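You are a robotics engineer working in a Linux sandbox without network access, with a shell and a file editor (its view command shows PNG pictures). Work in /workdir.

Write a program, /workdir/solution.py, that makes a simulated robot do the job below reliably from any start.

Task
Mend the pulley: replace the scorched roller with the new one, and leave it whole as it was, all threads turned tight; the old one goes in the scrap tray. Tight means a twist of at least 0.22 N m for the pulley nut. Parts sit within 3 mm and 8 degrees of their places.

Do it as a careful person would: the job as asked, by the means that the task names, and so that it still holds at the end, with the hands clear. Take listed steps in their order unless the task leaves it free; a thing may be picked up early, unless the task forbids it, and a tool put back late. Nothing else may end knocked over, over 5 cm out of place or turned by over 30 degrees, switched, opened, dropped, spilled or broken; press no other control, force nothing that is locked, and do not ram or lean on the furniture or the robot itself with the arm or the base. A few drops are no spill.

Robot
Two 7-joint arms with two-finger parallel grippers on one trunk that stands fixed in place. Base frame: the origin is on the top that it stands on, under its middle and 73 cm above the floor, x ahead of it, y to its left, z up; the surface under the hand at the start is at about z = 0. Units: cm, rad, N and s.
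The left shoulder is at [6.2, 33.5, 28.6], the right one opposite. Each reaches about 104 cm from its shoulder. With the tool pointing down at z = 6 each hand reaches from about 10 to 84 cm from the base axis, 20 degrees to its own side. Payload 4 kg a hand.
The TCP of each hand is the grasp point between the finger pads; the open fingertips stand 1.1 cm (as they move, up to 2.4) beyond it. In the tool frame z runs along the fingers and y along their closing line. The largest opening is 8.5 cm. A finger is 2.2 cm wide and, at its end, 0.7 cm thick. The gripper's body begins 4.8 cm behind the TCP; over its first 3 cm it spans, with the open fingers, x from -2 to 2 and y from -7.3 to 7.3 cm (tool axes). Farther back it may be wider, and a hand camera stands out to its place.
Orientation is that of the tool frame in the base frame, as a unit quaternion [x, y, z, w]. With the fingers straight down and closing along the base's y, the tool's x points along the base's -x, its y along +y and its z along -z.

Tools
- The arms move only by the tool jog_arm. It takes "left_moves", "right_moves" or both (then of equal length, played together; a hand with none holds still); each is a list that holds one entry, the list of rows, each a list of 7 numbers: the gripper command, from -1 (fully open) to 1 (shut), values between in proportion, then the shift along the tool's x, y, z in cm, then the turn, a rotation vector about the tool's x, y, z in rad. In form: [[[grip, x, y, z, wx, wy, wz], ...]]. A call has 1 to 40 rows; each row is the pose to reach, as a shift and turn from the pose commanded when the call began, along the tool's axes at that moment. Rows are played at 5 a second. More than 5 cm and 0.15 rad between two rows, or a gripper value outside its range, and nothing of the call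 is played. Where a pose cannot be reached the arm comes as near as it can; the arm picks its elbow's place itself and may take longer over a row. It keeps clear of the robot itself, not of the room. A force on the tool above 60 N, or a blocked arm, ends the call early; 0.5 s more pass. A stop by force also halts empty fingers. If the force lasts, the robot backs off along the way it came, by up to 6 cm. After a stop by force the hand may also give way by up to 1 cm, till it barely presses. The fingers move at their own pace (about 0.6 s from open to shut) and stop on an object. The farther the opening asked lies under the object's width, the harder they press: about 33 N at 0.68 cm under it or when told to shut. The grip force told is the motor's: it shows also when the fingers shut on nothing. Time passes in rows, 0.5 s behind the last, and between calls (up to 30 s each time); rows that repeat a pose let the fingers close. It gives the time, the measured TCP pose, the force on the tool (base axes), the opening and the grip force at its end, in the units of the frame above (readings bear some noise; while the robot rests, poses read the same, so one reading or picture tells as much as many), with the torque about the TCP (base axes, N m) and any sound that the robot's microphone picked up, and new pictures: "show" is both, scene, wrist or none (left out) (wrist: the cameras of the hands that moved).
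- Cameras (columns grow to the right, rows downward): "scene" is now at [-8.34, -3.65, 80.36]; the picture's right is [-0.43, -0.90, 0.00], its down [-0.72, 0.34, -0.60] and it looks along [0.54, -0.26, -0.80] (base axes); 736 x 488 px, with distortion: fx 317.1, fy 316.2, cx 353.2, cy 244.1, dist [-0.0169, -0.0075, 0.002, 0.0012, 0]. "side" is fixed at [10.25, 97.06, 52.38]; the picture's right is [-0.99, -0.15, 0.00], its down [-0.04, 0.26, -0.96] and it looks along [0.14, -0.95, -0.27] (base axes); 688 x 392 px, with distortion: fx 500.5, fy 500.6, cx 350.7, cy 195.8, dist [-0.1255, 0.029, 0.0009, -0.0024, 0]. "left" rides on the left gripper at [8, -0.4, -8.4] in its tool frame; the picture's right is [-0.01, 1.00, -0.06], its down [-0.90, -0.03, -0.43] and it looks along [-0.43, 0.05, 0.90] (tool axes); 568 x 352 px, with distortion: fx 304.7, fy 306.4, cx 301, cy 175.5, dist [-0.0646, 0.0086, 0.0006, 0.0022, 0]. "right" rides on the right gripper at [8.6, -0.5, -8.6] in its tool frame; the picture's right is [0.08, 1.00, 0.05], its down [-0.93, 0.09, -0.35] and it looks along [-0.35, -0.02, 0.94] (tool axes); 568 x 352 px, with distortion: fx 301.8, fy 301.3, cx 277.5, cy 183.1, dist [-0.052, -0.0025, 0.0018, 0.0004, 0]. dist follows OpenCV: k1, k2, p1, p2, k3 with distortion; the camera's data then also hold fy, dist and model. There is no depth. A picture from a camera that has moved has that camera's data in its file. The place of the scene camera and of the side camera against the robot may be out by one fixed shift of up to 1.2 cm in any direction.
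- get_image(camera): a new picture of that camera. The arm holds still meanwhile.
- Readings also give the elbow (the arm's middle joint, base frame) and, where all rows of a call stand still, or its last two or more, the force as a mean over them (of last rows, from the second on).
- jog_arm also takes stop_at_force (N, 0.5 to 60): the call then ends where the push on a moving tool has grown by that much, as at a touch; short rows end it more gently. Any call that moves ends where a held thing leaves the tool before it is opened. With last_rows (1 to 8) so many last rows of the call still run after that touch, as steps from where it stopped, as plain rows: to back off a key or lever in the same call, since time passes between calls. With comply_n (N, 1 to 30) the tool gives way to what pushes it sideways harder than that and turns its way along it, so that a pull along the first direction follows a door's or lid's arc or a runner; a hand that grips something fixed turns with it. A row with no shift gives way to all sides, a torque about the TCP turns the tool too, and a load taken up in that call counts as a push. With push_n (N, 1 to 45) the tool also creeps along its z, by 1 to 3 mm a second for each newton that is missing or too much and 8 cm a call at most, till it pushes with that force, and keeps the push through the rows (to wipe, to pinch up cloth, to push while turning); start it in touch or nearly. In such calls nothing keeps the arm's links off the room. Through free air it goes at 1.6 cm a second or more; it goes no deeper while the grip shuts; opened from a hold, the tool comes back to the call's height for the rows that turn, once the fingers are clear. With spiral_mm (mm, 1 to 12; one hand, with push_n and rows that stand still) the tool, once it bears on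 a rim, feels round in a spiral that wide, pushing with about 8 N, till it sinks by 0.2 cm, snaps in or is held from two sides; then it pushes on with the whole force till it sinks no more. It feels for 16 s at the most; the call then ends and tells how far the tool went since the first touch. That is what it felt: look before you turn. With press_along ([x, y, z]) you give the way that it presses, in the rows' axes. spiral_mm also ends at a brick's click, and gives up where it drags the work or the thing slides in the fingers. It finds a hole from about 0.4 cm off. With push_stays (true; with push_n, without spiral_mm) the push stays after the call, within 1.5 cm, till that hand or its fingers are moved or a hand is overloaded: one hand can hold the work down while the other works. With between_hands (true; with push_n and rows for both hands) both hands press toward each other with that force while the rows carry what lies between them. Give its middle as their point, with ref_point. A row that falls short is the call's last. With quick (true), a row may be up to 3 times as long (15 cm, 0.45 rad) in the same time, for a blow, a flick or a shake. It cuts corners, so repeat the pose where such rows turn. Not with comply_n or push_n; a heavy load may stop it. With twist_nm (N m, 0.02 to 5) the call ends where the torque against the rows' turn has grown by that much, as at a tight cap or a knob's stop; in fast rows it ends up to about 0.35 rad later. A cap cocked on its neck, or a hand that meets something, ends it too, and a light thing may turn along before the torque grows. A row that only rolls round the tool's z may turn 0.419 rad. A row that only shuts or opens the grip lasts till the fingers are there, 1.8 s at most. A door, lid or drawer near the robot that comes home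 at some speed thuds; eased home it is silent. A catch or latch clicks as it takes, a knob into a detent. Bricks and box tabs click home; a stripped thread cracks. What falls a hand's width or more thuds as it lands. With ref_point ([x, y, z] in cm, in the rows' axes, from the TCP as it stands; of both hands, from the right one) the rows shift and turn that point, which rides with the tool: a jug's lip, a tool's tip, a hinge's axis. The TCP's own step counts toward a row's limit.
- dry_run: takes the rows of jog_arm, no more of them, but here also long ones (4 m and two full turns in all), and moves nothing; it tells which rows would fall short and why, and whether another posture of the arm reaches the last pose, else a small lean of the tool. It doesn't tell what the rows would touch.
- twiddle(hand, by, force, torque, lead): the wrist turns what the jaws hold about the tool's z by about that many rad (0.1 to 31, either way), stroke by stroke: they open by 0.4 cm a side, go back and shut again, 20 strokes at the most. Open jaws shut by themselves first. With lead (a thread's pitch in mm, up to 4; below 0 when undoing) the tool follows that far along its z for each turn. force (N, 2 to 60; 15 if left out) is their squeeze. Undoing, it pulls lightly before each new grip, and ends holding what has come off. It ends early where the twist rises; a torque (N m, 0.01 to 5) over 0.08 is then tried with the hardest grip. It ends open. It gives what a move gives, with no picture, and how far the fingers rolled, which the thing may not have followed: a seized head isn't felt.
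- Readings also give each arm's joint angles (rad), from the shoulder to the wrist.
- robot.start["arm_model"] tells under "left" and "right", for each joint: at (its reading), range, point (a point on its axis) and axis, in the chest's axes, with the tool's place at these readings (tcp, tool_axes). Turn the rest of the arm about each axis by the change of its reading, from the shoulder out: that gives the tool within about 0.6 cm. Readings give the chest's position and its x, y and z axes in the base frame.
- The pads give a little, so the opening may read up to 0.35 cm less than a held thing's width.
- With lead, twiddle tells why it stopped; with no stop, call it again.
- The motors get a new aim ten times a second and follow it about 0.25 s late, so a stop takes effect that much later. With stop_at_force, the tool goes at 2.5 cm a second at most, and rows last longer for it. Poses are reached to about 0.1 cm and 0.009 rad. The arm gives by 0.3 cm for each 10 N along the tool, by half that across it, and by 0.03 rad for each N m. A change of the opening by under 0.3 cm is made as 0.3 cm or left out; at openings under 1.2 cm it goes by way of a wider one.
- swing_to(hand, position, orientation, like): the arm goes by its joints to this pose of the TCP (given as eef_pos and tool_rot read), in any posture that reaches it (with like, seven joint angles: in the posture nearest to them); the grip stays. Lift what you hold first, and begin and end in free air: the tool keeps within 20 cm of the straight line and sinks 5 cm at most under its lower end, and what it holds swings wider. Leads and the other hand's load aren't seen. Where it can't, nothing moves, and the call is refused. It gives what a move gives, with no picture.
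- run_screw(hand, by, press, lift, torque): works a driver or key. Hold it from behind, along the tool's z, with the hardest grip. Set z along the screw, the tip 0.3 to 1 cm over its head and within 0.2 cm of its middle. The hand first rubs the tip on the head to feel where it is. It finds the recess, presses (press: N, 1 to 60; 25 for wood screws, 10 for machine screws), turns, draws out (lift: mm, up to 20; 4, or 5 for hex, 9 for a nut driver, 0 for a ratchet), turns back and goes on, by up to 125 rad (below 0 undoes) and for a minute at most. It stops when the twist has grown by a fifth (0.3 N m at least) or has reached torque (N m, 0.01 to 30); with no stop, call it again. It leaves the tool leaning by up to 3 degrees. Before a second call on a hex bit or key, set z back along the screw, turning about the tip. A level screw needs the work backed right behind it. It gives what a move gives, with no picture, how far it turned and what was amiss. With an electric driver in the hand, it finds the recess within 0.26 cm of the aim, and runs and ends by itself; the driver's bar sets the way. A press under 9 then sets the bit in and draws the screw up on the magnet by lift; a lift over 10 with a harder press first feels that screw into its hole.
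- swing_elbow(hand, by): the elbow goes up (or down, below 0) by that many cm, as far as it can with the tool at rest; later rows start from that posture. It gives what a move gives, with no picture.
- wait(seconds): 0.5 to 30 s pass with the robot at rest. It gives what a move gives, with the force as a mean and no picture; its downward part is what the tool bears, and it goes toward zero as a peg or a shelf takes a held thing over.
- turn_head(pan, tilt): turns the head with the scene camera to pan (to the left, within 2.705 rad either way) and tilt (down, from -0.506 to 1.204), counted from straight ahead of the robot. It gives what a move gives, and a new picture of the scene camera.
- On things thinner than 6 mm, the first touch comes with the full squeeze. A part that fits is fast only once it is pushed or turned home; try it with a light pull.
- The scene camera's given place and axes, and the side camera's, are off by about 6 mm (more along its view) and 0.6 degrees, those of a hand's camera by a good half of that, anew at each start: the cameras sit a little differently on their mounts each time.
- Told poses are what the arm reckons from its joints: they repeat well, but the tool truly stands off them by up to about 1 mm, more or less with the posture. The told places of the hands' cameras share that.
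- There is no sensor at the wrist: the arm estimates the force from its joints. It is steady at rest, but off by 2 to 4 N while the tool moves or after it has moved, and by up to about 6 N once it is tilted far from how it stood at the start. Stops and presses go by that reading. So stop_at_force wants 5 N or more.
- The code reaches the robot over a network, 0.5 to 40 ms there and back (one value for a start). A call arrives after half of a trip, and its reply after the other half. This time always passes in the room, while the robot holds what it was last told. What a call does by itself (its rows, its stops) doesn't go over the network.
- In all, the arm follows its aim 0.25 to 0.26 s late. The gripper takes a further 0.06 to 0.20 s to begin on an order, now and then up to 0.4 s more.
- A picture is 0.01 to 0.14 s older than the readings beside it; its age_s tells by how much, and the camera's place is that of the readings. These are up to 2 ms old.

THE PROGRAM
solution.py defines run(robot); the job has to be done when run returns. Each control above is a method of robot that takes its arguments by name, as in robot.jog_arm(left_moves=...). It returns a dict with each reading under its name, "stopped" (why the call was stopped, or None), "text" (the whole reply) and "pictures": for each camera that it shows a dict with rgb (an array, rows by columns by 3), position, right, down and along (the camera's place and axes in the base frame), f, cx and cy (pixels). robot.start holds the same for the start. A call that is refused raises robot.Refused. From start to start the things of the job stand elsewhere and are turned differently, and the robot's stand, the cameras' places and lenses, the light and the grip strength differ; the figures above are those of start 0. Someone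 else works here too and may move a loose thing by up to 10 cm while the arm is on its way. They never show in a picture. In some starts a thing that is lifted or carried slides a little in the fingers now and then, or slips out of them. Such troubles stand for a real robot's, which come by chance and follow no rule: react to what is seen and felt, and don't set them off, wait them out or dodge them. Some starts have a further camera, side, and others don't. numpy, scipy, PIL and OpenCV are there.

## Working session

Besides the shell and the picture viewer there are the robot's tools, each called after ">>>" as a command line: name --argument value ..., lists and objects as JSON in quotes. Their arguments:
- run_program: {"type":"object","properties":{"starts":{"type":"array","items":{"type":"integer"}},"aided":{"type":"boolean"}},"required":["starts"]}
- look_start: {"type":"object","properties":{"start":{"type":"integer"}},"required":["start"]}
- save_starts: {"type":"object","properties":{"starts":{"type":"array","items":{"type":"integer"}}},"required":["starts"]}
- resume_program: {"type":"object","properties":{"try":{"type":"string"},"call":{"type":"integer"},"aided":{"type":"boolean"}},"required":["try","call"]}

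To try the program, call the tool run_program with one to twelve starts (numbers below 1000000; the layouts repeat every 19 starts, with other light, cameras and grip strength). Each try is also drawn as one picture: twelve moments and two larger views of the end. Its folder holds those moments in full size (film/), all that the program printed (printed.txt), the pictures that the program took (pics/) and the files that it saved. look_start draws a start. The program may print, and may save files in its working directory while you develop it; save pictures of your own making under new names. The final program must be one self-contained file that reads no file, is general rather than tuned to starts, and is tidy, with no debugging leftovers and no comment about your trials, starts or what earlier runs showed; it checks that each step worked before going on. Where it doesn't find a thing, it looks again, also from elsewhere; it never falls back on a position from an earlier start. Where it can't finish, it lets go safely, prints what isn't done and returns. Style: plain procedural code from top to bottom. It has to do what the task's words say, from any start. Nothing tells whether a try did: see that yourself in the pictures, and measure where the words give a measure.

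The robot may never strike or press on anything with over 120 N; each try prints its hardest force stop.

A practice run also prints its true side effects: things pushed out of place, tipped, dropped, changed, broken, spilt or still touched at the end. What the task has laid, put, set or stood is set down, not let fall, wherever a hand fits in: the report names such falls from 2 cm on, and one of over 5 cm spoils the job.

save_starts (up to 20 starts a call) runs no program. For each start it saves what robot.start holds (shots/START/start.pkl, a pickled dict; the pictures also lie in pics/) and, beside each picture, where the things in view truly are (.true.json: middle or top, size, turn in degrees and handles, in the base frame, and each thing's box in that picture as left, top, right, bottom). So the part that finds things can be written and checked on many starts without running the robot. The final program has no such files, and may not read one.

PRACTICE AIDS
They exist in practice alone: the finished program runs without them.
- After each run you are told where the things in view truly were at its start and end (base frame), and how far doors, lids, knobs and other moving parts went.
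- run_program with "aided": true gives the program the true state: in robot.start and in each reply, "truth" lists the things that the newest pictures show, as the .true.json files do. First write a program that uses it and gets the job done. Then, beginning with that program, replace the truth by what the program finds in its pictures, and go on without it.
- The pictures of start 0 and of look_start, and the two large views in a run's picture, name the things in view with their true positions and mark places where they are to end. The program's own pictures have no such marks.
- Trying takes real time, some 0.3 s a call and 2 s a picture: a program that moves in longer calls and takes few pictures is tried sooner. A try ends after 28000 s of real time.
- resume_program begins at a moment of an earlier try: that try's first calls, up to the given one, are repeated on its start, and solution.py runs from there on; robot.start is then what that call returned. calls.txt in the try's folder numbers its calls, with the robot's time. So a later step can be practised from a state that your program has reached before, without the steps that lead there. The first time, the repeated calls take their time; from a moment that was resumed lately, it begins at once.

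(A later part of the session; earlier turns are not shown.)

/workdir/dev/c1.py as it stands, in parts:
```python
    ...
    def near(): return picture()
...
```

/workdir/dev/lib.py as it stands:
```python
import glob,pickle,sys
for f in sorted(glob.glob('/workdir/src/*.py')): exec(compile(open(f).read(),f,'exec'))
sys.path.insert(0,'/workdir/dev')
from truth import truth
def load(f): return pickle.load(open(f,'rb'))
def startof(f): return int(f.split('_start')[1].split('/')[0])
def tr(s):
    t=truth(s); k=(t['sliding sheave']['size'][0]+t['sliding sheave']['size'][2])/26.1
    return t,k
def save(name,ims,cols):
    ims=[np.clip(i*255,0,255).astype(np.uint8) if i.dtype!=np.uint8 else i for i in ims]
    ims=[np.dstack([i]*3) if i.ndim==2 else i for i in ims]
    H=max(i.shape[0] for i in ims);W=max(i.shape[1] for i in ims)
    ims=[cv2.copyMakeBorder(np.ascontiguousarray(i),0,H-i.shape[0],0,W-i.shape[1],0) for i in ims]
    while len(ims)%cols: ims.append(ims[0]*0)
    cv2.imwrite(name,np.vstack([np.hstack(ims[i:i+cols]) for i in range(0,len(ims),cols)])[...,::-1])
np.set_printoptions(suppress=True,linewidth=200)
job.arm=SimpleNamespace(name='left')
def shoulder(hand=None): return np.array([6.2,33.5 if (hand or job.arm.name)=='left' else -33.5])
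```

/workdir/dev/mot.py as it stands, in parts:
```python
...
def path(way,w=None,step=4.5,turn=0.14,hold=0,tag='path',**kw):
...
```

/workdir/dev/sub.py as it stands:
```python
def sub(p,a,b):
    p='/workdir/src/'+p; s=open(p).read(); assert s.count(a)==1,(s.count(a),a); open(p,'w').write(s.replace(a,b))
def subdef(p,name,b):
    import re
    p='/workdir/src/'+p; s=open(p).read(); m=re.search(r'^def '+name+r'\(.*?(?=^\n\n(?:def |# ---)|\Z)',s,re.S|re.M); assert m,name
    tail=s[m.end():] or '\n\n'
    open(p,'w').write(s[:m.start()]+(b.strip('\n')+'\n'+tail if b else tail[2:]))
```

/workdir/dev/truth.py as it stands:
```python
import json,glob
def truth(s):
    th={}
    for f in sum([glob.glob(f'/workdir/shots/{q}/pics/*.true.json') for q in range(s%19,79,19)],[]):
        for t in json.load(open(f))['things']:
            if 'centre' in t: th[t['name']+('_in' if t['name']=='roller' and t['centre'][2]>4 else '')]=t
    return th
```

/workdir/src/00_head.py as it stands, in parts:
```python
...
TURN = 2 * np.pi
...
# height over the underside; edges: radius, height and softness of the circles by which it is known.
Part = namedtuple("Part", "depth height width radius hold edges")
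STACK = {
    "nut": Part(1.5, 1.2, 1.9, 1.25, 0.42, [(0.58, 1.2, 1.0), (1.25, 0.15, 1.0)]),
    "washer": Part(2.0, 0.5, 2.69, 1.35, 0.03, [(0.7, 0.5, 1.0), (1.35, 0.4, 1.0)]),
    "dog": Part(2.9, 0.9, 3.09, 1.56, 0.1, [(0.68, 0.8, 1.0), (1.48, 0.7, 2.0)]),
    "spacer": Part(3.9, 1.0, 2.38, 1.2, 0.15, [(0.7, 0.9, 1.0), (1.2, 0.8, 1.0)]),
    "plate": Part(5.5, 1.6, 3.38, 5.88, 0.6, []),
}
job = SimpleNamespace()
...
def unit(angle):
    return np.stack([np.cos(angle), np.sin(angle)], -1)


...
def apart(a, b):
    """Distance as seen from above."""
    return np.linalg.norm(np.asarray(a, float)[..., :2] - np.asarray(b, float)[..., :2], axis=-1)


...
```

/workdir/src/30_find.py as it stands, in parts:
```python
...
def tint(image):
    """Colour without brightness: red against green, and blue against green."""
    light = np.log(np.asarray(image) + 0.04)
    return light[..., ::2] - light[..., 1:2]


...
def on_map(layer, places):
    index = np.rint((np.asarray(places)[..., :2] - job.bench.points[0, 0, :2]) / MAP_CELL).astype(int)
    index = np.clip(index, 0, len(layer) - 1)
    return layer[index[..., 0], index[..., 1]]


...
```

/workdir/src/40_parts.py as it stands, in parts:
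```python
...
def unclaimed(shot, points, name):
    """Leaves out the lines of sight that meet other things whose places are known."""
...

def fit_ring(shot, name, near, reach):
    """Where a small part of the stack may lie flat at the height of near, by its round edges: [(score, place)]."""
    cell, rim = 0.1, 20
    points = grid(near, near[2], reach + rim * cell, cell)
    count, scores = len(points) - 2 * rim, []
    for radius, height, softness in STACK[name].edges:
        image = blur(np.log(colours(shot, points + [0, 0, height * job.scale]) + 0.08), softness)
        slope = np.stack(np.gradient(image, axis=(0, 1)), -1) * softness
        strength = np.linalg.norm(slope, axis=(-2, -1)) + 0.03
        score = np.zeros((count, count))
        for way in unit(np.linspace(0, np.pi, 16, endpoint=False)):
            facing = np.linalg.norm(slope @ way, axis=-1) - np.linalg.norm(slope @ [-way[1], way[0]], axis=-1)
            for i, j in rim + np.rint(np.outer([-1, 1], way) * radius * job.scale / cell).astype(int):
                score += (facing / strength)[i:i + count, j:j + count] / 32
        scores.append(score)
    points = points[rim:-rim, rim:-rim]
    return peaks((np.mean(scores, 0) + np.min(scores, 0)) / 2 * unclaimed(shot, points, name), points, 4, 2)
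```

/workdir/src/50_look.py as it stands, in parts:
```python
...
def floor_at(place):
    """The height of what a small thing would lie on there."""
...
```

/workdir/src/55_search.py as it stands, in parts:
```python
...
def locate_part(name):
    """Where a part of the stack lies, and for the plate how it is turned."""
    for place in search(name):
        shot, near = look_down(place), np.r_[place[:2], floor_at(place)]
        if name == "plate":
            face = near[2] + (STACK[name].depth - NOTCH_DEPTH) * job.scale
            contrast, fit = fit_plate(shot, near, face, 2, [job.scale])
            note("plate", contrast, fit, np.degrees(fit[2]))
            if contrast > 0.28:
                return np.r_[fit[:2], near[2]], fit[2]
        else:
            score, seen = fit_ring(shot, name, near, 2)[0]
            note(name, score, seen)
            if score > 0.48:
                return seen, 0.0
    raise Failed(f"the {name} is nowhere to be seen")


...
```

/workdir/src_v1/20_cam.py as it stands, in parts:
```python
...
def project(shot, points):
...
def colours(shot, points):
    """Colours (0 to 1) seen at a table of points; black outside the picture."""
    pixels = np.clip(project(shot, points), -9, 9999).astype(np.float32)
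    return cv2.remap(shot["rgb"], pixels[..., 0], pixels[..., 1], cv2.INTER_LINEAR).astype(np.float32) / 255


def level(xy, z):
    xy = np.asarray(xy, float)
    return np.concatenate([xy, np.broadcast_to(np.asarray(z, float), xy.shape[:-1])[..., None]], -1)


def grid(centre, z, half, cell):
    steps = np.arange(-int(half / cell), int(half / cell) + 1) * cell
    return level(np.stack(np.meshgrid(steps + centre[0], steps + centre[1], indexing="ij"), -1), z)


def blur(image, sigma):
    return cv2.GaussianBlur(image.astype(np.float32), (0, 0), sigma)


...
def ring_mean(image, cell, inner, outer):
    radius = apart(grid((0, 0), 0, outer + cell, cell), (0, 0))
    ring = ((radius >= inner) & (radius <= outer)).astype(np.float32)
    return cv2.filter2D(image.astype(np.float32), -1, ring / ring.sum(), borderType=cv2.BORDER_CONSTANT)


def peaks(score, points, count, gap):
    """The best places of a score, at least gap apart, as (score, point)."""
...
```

>>> run_program --starts '[1,2,3,5]' --aided true

```text
start 1: the program ran to its end; ended at 556 s after 389 calls; force stops 0; side effects: none; picture: runs/023_start1/film.png
truly, at the start (base frame, cm): roller middle [33.3, -1.9, 1.2], turned 102.0 degrees; roller middle [30.3, 17.8, 5.2], turned -139.0 degrees; ramp plate middle [32.8, 20.0, 7.1], turned -79.0 degrees; starter dog middle [32.9, 20.0, 9.2], turned -79.0 degrees; bronze spacer middle [32.9, 20.0, 8.3], turned -79.0 degrees; thrust washer middle [32.9, 20.0, 9.8], turned -79.0 degrees; pulley nut middle [32.9, 20.0, 10.6], turned 135.0 degrees; scorched roller middle [33.5, 16.8, 5.2], turned -79.0 degrees; scrap tray top [42.0, -0.3, 0.6], turned 12.0 degrees; scrap tray middle [42.0, -0.3, 1.4], turned 12.0 degrees; yellow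 t-shirt middle [24.8, 67.9, 2.6], its own corners (two of the hem, then the upper outer ends) [[16.8, 66.8, -0.7], [23.9, 70.0, -0.8], [28.3, 58.6, -0.8], [17.5, 73.9, -0.6]], the middle of its top edge [34.9, 64.5, -0.7], 17% lying open; sliding sheave middle [32.9, 20.0, 5.8], turned -79.0 degrees; pulley leaflet middle [57.6, 24.2, 11.5], turned -80.0 degrees; pulley board middle [32.9, 20.0, -0.2], turned -79.0 degrees
truly, at the end (base frame, cm): roller middle [33.6, 16.6, 5.2], turned 101.0 degrees; roller middle [30.4, 17.7, 5.2], turned -139.0 degrees; ramp plate middle [33.0, 19.9, 7.1], turned -79.0 degrees; starter dog middle [33.0, 19.9, 9.1], turned -79.0 degrees; bronze spacer middle [33.0, 20.0, 8.3], turned -79.0 degrees; thrust washer middle [32.9, 20.0, 9.8], turned -80.0 degrees; pulley nut middle [33.0, 19.9, 10.6], turned -57.0 degrees; scorched roller middle [42.1, -0.3, 1.5], turned -90.0 degrees; scrap tray top [42.1, -0.3, 0.6], turned 12.0 degrees; yellow t-shirt middle [24.8, 67.9, 2.6], its own corners (two of the hem, then the upper outer ends) [[16.8, 66.8, -0.7], [23.9, 70.0, -0.8], [28.3, 58.6, -0.8], [17.5, 73.9, -0.6]], the middle of its top edge [34.9, 64.5, -0.7], 17% lying open
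The pulley is mended.
real 774 s, cpu 5

start 2: the program ran to its end; ended at 559 s after 396 calls; force stops 0; side effects: none; picture: runs/023_start2/film.png
truly, at the start (base frame, cm): roller middle [26.5, -0.3, 5.8], turned -75.0 degrees; roller middle [37.1, 6.8, 1.7], turned -31.0 degrees; roller middle [23.3, 0.7, 5.8], turned -135.0 degrees; ramp plate middle [25.6, 3.1, 7.7], turned -75.0 degrees; starter dog middle [25.6, 3.1, 9.8], turned -75.0 degrees; bronze spacer middle [25.6, 3.1, 8.9], turned -75.0 degrees; thrust washer middle [25.6, 3.1, 10.5], turned -75.0 degrees; pulley nut middle [25.6, 3.1, 11.3], turned -75.0 degrees; scrap tray top [34.3, -9.7, 1.1], turned 102.0 degrees; pulley leaflet middle [50.6, 3.5, 12.2], turned -79.0 degrees; scrap tray middle [34.3, -9.7, 1.9], turned 102.0 degrees; sliding sheave middle [25.6, 3.1, 6.4], turned -75.0 degrees; pulley board middle [24.5, 4.0, 0.3], turned -81.0 degrees
truly, at the end (base frame, cm): roller middle [26.5, -0.3, 5.8], turned -75.0 degrees; roller middle [28.9, 2.1, 5.8], turned -16.0 degrees; roller middle [23.3, 0.6, 5.8], turned -135.0 degrees; ramp plate middle [25.6, 3.0, 7.7], turned -75.0 degrees; starter dog middle [25.6, 3.0, 9.8], turned -74.0 degrees; bronze spacer middle [25.6, 3.1, 8.9], turned -76.0 degrees; thrust washer middle [25.6, 2.9, 10.5], turned -76.0 degrees; pulley nut middle [25.6, 3.0, 11.3], turned 99.0 degrees; scorched roller middle [34.4, -9.6, 2.1], turned -15.0 degrees; scrap tray top [34.3, -9.7, 1.1], turned 102.0 degrees; yellow t-shirt middle [18.5, 52.2, 3.0], its own corners (two of the hem, then the upper outer ends) [[10.5, 51.4, -0.4], [17.7, 54.4, -0.4], [21.6, 42.7, -0.4], [11.4, 58.5, -0.2]], the middle of its top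 edge [28.4, 48.4, -0.4], 17% lying open
The pulley is mended.
real 776 s, cpu 5

start 3: the program ran to its end; ended at 405 s after 267 calls; force stops 0; side effects: none; picture: runs/023_start3/film.png
truly, at the start (base frame, cm): roller middle [37.3, -2.2, 6.5], turned -93.0 degrees; roller middle [33.2, -15.9, 1.8], turned 111.0 degrees; roller middle [33.9, -0.3, 6.5], turned -153.0 degrees; ramp plate middle [37.4, 1.6, 8.7], turned -93.0 degrees; starter dog middle [37.5, 1.6, 11.1], turned -93.0 degrees; bronze spacer middle [37.5, 1.6, 10.1], turned -93.0 degrees; thrust washer middle [37.5, 1.6, 11.8], turned -93.0 degrees; pulley nut middle [37.4, 1.6, 12.8], turned -166.0 degrees; scrap tray top [42.0, -13.4, 1.1], turned 2.0 degrees; scrap tray middle [42.0, -13.4, 1.8], turned 2.0 degrees; sliding sheave middle [37.4, 1.6, 7.2], turned -93.0 degrees; pulley board middle [37.4, 1.6, 0.2], turned -93.0 degrees; pulley leaflet middle [63.6, 2.2, 11.9], turned -91.0 degrees
truly, at the end (base frame, cm): roller middle [37.3, -2.3, 6.5], turned -93.0 degrees; roller middle [34.2, 3.6, 6.5], turned 147.0 degrees; roller middle [33.9, -0.3, 6.5], turned -153.0 degrees; ramp plate middle [37.4, 1.5, 8.7], turned -93.0 degrees; starter dog middle [32.6, 29.6, -0.1], turned -47.0 degrees; bronze spacer middle [37.4, 1.5, 10.1], turned -93.0 degrees; thrust washer middle [26.9, 12.3, 1.0], turned -93.0 degrees; pulley nut middle [24.9, -25.2, 0.1], turned 45.0 degrees; scorched roller middle [41.8, -13.5, 2.2], turned -150.0 degrees; scrap tray top [42.0, -13.4, 1.1], turned 2.0 degrees; yellow t-shirt middle [41.1, 49.9, 3.0], its own corners (two of the hem, then the upper outer ends) [[33.1, 50.8, -0.4], [40.7, 52.2, -0.4], [42.3, 40.0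, -0.5], [35.4, 57.5, -0.3]], the middle of its top edge [50.1, 44.3, -0.4], 17% lying open
Trouble while trying to put the dog on: the dog is nowhere to be seen.
Trouble while trying to put the dog on: the dog is nowhere to be seen.
Trouble while trying to put the dog on: the dog is nowhere to be seen.
Trouble while trying to put the dog on: the dog is nowhere to be seen.
The pulley is not mended. Not done: put the dog on, and all that follows.
real 495 s, cpu 26

start 5: the program ran to its end; ended at 545 s after 375 calls; force stops 0; side effects: none; picture: runs/023_start5/film.png
truly, at the start (base frame, cm): roller middle [35.7, -10.7, 6.0], turned -78.0 degrees; roller middle [28.5, -24.2, 1.6], turned 101.0 degrees; roller middle [32.3, -9.6, 6.0], turned -138.0 degrees; ramp plate middle [34.9, -7.2, 8.0], turned -78.0 degrees; starter dog middle [35.0, -7.2, 10.3], turned -78.0 degrees; bronze spacer middle [35.0, -7.2, 9.3], turned -78.0 degrees; thrust washer middle [35.0, -7.2, 10.9], turned -78.0 degrees; pulley nut middle [35.0, -7.2, 11.8], turned -78.0 degrees; scrap tray top [38.9, -22.5, 1.0], turned 117.0 degrees; welding rod box middle [35.4, -45.1, 8.1], turned 179.0 degrees; pulley leaflet middle [59.4, -8.5, 12.5], turned -95.0 degrees; sliding sheave middle [35.0, -7.2, 6.7], turned -78.0 degrees; scrap tray middle [38.9, -22.5, 1.7], turned 117.0 degrees; heat paint can middle [62.2, 24.7, 9.6], turned 46.0 degrees; pulley board middle [33.5, -7.5, 0.1], turned -96.0 degrees
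truly, at the end (base frame, cm): roller middle [35.8, -10.8, 6.0], turned -78.0 degrees; roller middle [31.7, -6.3, 6.0], turned 162.0 degrees; roller middle [32.4, -9.7, 6.0], turned -138.0 degrees; ramp plate middle [35.0, -7.4, 8.0], turned -78.0 degrees; starter dog middle [35.0, -7.4, 10.2], turned -78.0 degrees; bronze spacer middle [35.0, -7.3, 9.3], turned -79.0 degrees; thrust washer middle [35.1, -7.3, 10.9], turned -79.0 degrees; pulley nut middle [35.0, -7.3, 11.8], turned 155.0 degrees; scorched roller middle [38.9, -22.7, 2.0], turned -135.0 degrees; scrap tray top [38.9, -22.6, 1.0], turned 117.0 degrees; welding rod box middle [35.4, -45.1, 8.1], turned 179.0 degrees; yellow t-shirt middle [40.2, 40.6, 2.9], its own corners (two of the hem, then the upper outer ends) [[32.3, 41.9, -0.5], [40.0, 42.9, -0.5], [40.8, 30.6, -0.5], [35.0, 48.5, -0.3]], the middle of its top edge [48.8, 34.3, -0.5], 17% lying open
The pulley is mended.
real 738 s, cpu 6
```

```bash
cd /workdir; for s in 1 2 5; do grep "#" runs/023_start$s/trace.txt | grep -E "strokes|seated|caught|gap|tight|turns" | sed 's/ *# [0-9]* //' | tr '\n' ';'; echo; done; grep -E "#|TRUE starter" runs/023_start3/trace.txt | grep -E "dog|survey" | head -14 | cut -c1-160; ls runs/023_start3/*.pkl | sed -n 22,32p
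```

```text
strokes 8;roller seated -0.14;seated plate -0.06;seated spacer -0.12;seated dog -0.07;seated washer -0.03;seated nut -0.23;caught 1;nut gap 0.54;tight True 0.16 68.40;turns 4.81;nut gap 0.02;
strokes 9;roller seated 0.04;seated plate -0.11;seated spacer -0.05;seated dog -0.12;seated washer -0.05;seated nut 0.01;caught 1;nut gap 0.62;tight True 0.11 46.80;turns 5.44;nut gap -0.01;
strokes 8;roller seated -0.17;seated plate -0.12;seated spacer -0.02;seated dog -0.07;seated washer -0.04;seated nut -0.04;caught 1;nut gap 0.57;tight False 0.55 58.00;turns 4.56;nut gap 0.02;
      TRUE starter dog [37.5, 1.6, 11.1] -93.0 0
   # 12 survey [37.40 1.57] 13.71 27.16 1.08 [0.73 0.54 0.07] [37.40 17.07] [26.90 12.32] [24.90 -25.18] [32.65 29.57] [44.40 28.57] [29.15 -29.68]
      TRUE starter dog [37.4, 1.5, 16.6] -93.0 0
      TRUE starter dog [32.6, 29.6, -0.1] -47.0 0
   # 207 dog 0.45 [32.55 29.67 -0.38]
   # 211 dog 0.46 [32.57 29.73 -0.38]
   # 219 dog 0.46 [32.54 29.67 -0.38]
   # 219 TROUBLE put the dog on the dog is nowhere to be seen
   # 222 dog 0.46 [32.55 29.67 -0.38]
   # 226 dog 0.48 [32.57 29.63 -0.38]
   # 234 dog 0.48 [32.54 29.67 -0.38]
   # 234 TROUBLE put the dog on the dog is nowhere to be seen
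   # 237 dog 0.44 [32.55 29.67 -0.38]
   # 241 dog 0.46 [32.57 29.63 -0.38]
runs/023_start3/p173_look_down_locate_part.pkl
runs/023_start3/p182_put_on_attempt.pkl
runs/023_start3/p184_put_on_attempt.pkl
runs/023_start3/p190_look_down_locate_part.pkl
runs/023_start3/p199_put_on_attempt.pkl
runs/023_start3/p201_put_on_attempt.pkl
runs/023_start3/p207_look_down_locate_part.pkl
runs/023_start3/p209_look_down_search.pkl
runs/023_start3/p211_look_down_locate_part.pkl
runs/023_start3/p213_look_down_search.pkl
runs/023_start3/p215_look_down_search.pkl
```

```bash
cd /workdir && cat >> dev/lib.py <<'E'
def st(f):
    import os
    vars(job).update(load(os.path.dirname(f)+'/job.pkl')); s=load(f); vars(job).update(s['state']); return s
E
cat > /tmp/v.py <<'E'
exec(open('dev/lib.py').read())
ims=[]
for d in sorted(glob.glob('runs/02[23]_start*')):
    F=sorted(glob.glob(d+'/p*look_down_locate_part.pkl'))[1:5]
    for f,n in zip(F,['spacer','dog','washer','nut']):
        s=st(f)
        if 'start3/' in f and n in('washer','nut'): n='dog'
        p=job.places[n]; ims.append(colours(s,grid(p,floor_at(p)+0.7,3,0.04)))
save('v/a.png',ims,8)
E
python /tmp/v.py
```

```text
(no output)
```

View /workdir/v/a.png

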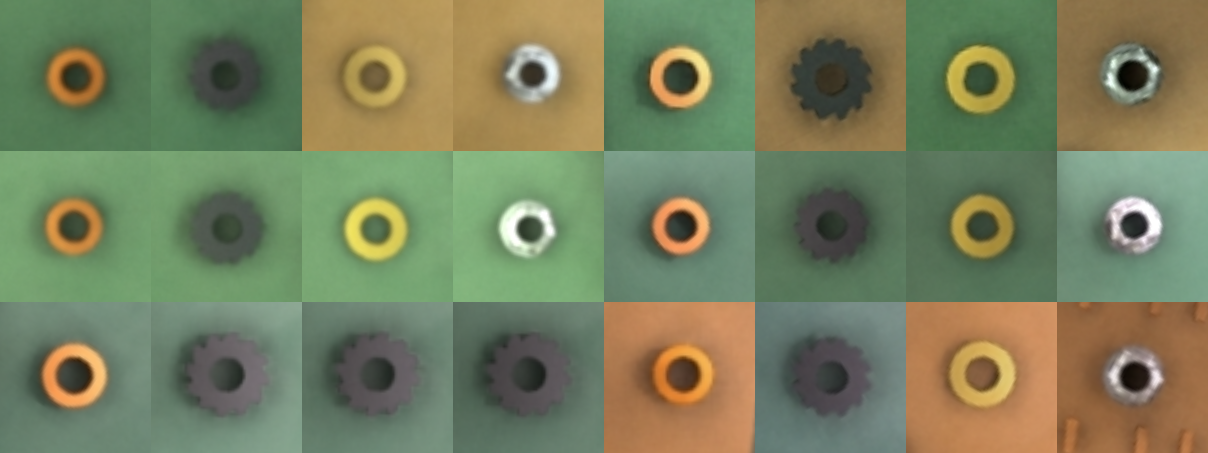

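```bash
cd /workdir && cat > dev/t5.py <<'E'
exec(open('dev/lib.py').read())
import sys,time
from multiprocessing import Pool
if len(sys.argv)>1: exec(open(sys.argv[1]).read())
N={'nut':'pulley nut','washer':'thrust washer','dog':'starter dog','spacer':'bronze spacer'}
def one(f):
    s=st(f); out=[]
    for n,tn in N.items():
        if n not in job.places or job.arm.held==n or n in job.astray: continue
        p=np.r_[job.places[n][:2],floor_at(job.places[n])]; px=project(s,p)
        vis=any(t['name']==tn and apart(t['centre'],p)<0.6 for t in s['truth'] or []) and 25<px[0]<540 and 25<px[1]<250
        spot=np.r_[s['position'][:2],p[2]]
        R=fit_ring(s,n,spot,24)
        fa=[(a,q) for a,q in R if apart(q,p)>2.5 and on_map(job.bench.clear,q)>0]
        T=fit_ring(s,n,p,2)[0] if vis else None
        out.append((n,f,T and T[0],T and float(apart(T[1],p)),fa[0] if fa else (0,p),float(apart(spot,p))))
    return out
F=sorted(glob.glob('runs/0[2-9][0-9]_start*/p*look_down_*.pkl')); F=[f for f in F if f>'runs/022' and not ('022_start23' in f and 140<int(f.split('/p')[1][:3])<270) and not ('023_start3' in f and int(f.split('/p')[1][:3])>220)]
R=sum(Pool(6).map(one,F),[]); pickle.dump(R,open('/tmp/R.pkl','wb'))
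for n in N:
    A=[r for r in R if r[0]==n]
    print(n,'near',np.sort([r[2] for r in A if r[2] is not None and r[5]<5]).round(2)[:8],'far',np.percentile([r[2] for r in A if r[2] is not None and r[5]>=5],[0,10,25,50]).round(2),'false',np.percentile([r[4][0] for r in A],[50,90,97,100]).round(2),'err',np.max([r[3] for r in A if r[2] is not None and r[5]<5]).round(2))
E
nproc; time python dev/t5.py
python - <<'E'
import re
s=open('/workdir/src/40_parts.py').read(); s=s[s.index('def fit_ring'):]
open('/tmp/a1.py','w').write(s.replace('+ 0.03','+ 0.01'))
open('/tmp/a2.py','w').write(s.replace('+ 0.03','+ 0.008').replace("        slope =","        image -= 0.7 * image.mean(-1, keepdims=True)\n        slope ="))
E
python dev/t5.py /tmp/a1.py; python dev/t5.py /tmp/a2.py
```

```text
2
nut near [0.68 0.7  0.7  0.75 0.81] far [0.43 0.6  0.67 0.69] false [0.33 0.41 0.56 0.58] err 0.14
washer near [0.7  0.79 0.82 0.82 0.85] far [0.16 0.52 0.71 0.81] false [0.32 0.42 0.5  0.52] err 0.2
dog near [0.45 0.46 0.46 0.47 0.59 0.66 0.67 0.7 ] far [0.51 0.57 0.59 0.6 ] false [0.33 0.43 0.49 0.53] err 0.22
spacer near [0.71 0.81 0.82 0.85 0.85 0.85] far [0.72 0.76 0.8  0.81] false [0.38 0.48 0.56 0.59] err 0.22
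nut near [0.74 0.76 0.77 0.82 0.86] far [0.47 0.64 0.72 0.74] false [0.38 0.54 0.65 0.69] err 0.14
washer near [0.81 0.87 0.88 0.9  0.9 ] far [0.23 0.61 0.8  0.88] false [0.41 0.57 0.61 0.63] err 0.2
dog near [0.54 0.55 0.56 0.56 0.69 0.78 0.78 0.8 ] far [0.61 0.64 0.65 0.67] false [0.39 0.57 0.59 0.63] err 0.22
spacer near [0.79 0.89 0.89 0.89 0.9  0.91] far [0.8  0.82 0.85 0.86] false [0.48 0.58 0.69 0.72] err 0.22
nut near [0.75 0.81 0.83 0.84 0.85] far [0.49 0.66 0.75 0.76] false [0.35 0.45 0.69 0.79] err 0.14
washer near [0.73 0.8  0.86 0.87 0.88] far [0.17 0.59 0.76 0.83] false [0.35 0.5  0.69 0.72] err 0.2
dog near [0.67 0.67 0.68 0.68 0.71 0.77 0.78 0.79] far [0.67 0.67 0.71 0.73] false [0.36 0.48 0.7  0.73] err 0.14
spacer near [0.82 0.86 0.88 0.88 0.88 0.88] far [0.79 0.79 0.81 0.82] false [0.41 0.5  0.69 0.76] err 0.14
real	2m41.384s
user	5m7.407s
sys	0m3.210s
```

```bash
cd /workdir && cat > /tmp/v.py <<'E'
exec(open('dev/lib.py').read())
R=load('/tmp/R.pkl'); ims=[]
def face(s,n,p):
    r=np.mean([e[0] for e in STACK[n].edges])*job.scale
    c=np.median(colours(s,level(p[:2]+r*unit(np.arange(0,TURN,0.2))[None],p[2]+0.8*STACK[n].height*job.scale))[0],0)
    return np.r_[tint(c),tint(c)-tint(job.arm.board_colour),c.max()].round(2)
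for n in ('nut','washer','dog','spacer'):
    A=sorted([r for r in R if r[0]==n],key=lambda r:-r[4][0])[:8]
    print(n,[round(r[4][0],2) for r in A])
    for r in A:
        s=st(r[1]); ims.append(colours(s,grid(r[4][1],r[4][1][2]+0.7,4,0.06)))
    for r in [r for r in R if r[0]==n and r[2] and r[5]<5][:6]:
        s=st(r[1]); print('   ',face(s,n,np.r_[job.places[n][:2],floor_at(job.places[n])]))
save('v/a.png',ims,8)
E
python /tmp/v.py
```

```text
nut [0.79, 0.72, 0.7, 0.69, 0.67, 0.55, 0.45, 0.45]
    [-0.02 -0.03 -0.21  0.49  0.7 ]
    [-0.09 -0.1  -0.26  0.3   0.6 ]
    [-0.07 -0.1  -0.19  0.39  0.96]
    [ 0.05  0.01 -0.26  0.31  0.81]
    [ 0.08 -0.02 -0.27  0.39  0.61]
washer [0.72, 0.7, 0.69, 0.65, 0.54, 0.5, 0.5, 0.5]
    [ 0.14 -0.58 -0.05 -0.07  0.77]
    [ 0.09 -0.77 -0.08 -0.37  0.74]
    [ 0.05 -0.76 -0.07 -0.27  0.87]
    [ 0.16 -0.8  -0.14 -0.5   0.69]
    [ 0.2  -0.59 -0.15 -0.18  0.85]
dog [0.73, 0.71, 0.7, 0.66, 0.55, 0.5, 0.49, 0.44]
    [-0.04 -0.03 -0.23  0.48  0.27]
    [-0.11 -0.09 -0.27  0.31  0.24]
    [-0.09 -0.09 -0.21  0.4   0.34]
    [ 0.05  0.01 -0.26  0.31  0.27]
    [ 0.05  0.03 -0.28  0.49  0.41]
    [ 0.05  0.03 -0.28  0.49  0.4 ]
spacer [0.76, 0.7, 0.69, 0.65, 0.58, 0.49, 0.48, 0.48]
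    [ 0.39 -0.72  0.21 -0.21  0.74]
    [ 0.25 -0.48  0.08 -0.08  0.93]
    [ 0.37 -0.68  0.25 -0.19  0.81]
    [ 0.43 -0.44  0.13 -0.14  0.98]
    [ 0.37 -0.51  0.04 -0.05  0.97]
    [ 0.4  -0.83  0.06 -0.42  0.86]
```

View /workdir/v/a.png

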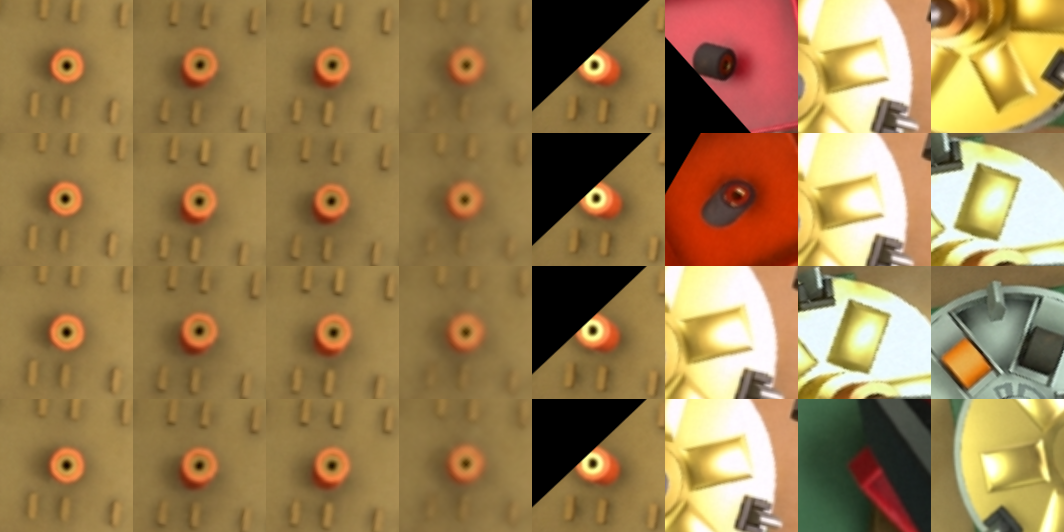

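```bash
cd /workdir && cat > /tmp/e.py <<'E'
exec(open('dev/sub.py').read())
subdef('40_parts.py','fit_ring','''
def fit_ring(shot, name, near, reach):
    """Where a small part may lie flat at the height of near, by its round edges and its tint: [(score, place)]."""
    part, cell, rim = STACK[name], 0.1, 20
    points = grid(near, near[2], reach + rim * cell, cell)
    count, scores = len(points) - 2 * rim, []
    for radius, height, softness in part.edges:
        image = blur(np.log(colours(shot, points + [0, 0, height * job.scale]) + 0.08), softness)
        slope = np.stack(np.gradient(image - 0.7 * image.mean(-1, keepdims=True), axis=(0, 1)), -1) * softness
        strength = np.linalg.norm(slope, axis=(-2, -1)) + 0.008
        score = np.zeros((count, count))
        for way in unit(np.linspace(0, np.pi, 16, endpoint=False)).astype(np.float32):
            facing = np.linalg.norm(slope @ way, axis=-1) - np.linalg.norm(slope @ [-way[1], way[0]], axis=-1)
            for i, j in rim + np.rint(np.outer([-1, 1], way) * radius * job.scale / cell).astype(int):
                score += (facing / strength)[i:i + count, j:j + count] / 32
        scores.append(score)
    face = tint(colours(shot, points + [0, 0, 0.8 * part.height * job.scale]))
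    off_tint = np.linalg.norm(ring_mean(face, cell, 0.8 * job.scale, 1.05 * job.scale) - part.tint, axis=-1)
    score = (np.mean(scores, 0) + np.min(scores, 0)) / 2 - np.clip(off_tint[rim:-rim, rim:-rim] - 0.3, 0, 0.4) / 2
    points = points[rim:-rim, rim:-rim]
    return peaks(score * unclaimed(shot, points, name), points, 4, 2)
''')
sub('00_head.py','"depth height width radius hold edges")','"depth height width radius hold edges tint")')
sub('00_head.py','(1.25, 0.15, 1.0)]),','(1.25, 0.15, 1.0)], (0, -0.03)),')
sub('00_head.py','(1.35, 0.4, 1.0)]),','(1.35, 0.4, 1.0)], (0.12, -0.7)),')
sub('00_head.py','(1.48, 0.7, 2.0)]),','(1.48, 0.7, 2.0)], (0, -0.03)),')
sub('00_head.py','(1.2, 0.8, 1.0)]),','(1.2, 0.8, 1.0)], (0.37, -0.6)),')
sub('00_head.py','0.6, []),','0.6, [], None),')
sub('55_search.py','if score > 0.48:','if score > (0.4 if apart(seen, job.places[name]) < 0.6 else 0.55):')
E
python /tmp/e.py; ./build.sh; python dev/t5.py
```

```text
unused: ['_N']
nut near [0.75 0.81 0.83 0.84 0.85] far [0.49 0.66 0.75 0.76] false [0.33 0.39 0.5  0.59] err 0.14
washer near [0.73 0.8  0.86 0.87 0.88] far [0.17 0.59 0.66 0.76] false [0.26 0.44 0.61 0.65] err 0.2
dog near [0.67 0.67 0.68 0.68 0.71 0.77 0.78 0.79] far [0.67 0.67 0.71 0.73] false [0.33 0.44 0.5  0.53] err 0.14
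spacer near [0.82 0.86 0.88 0.88 0.88 0.88] far [0.67 0.7  0.74 0.79] false [0.31 0.49 0.69 0.76] err 0.14
```

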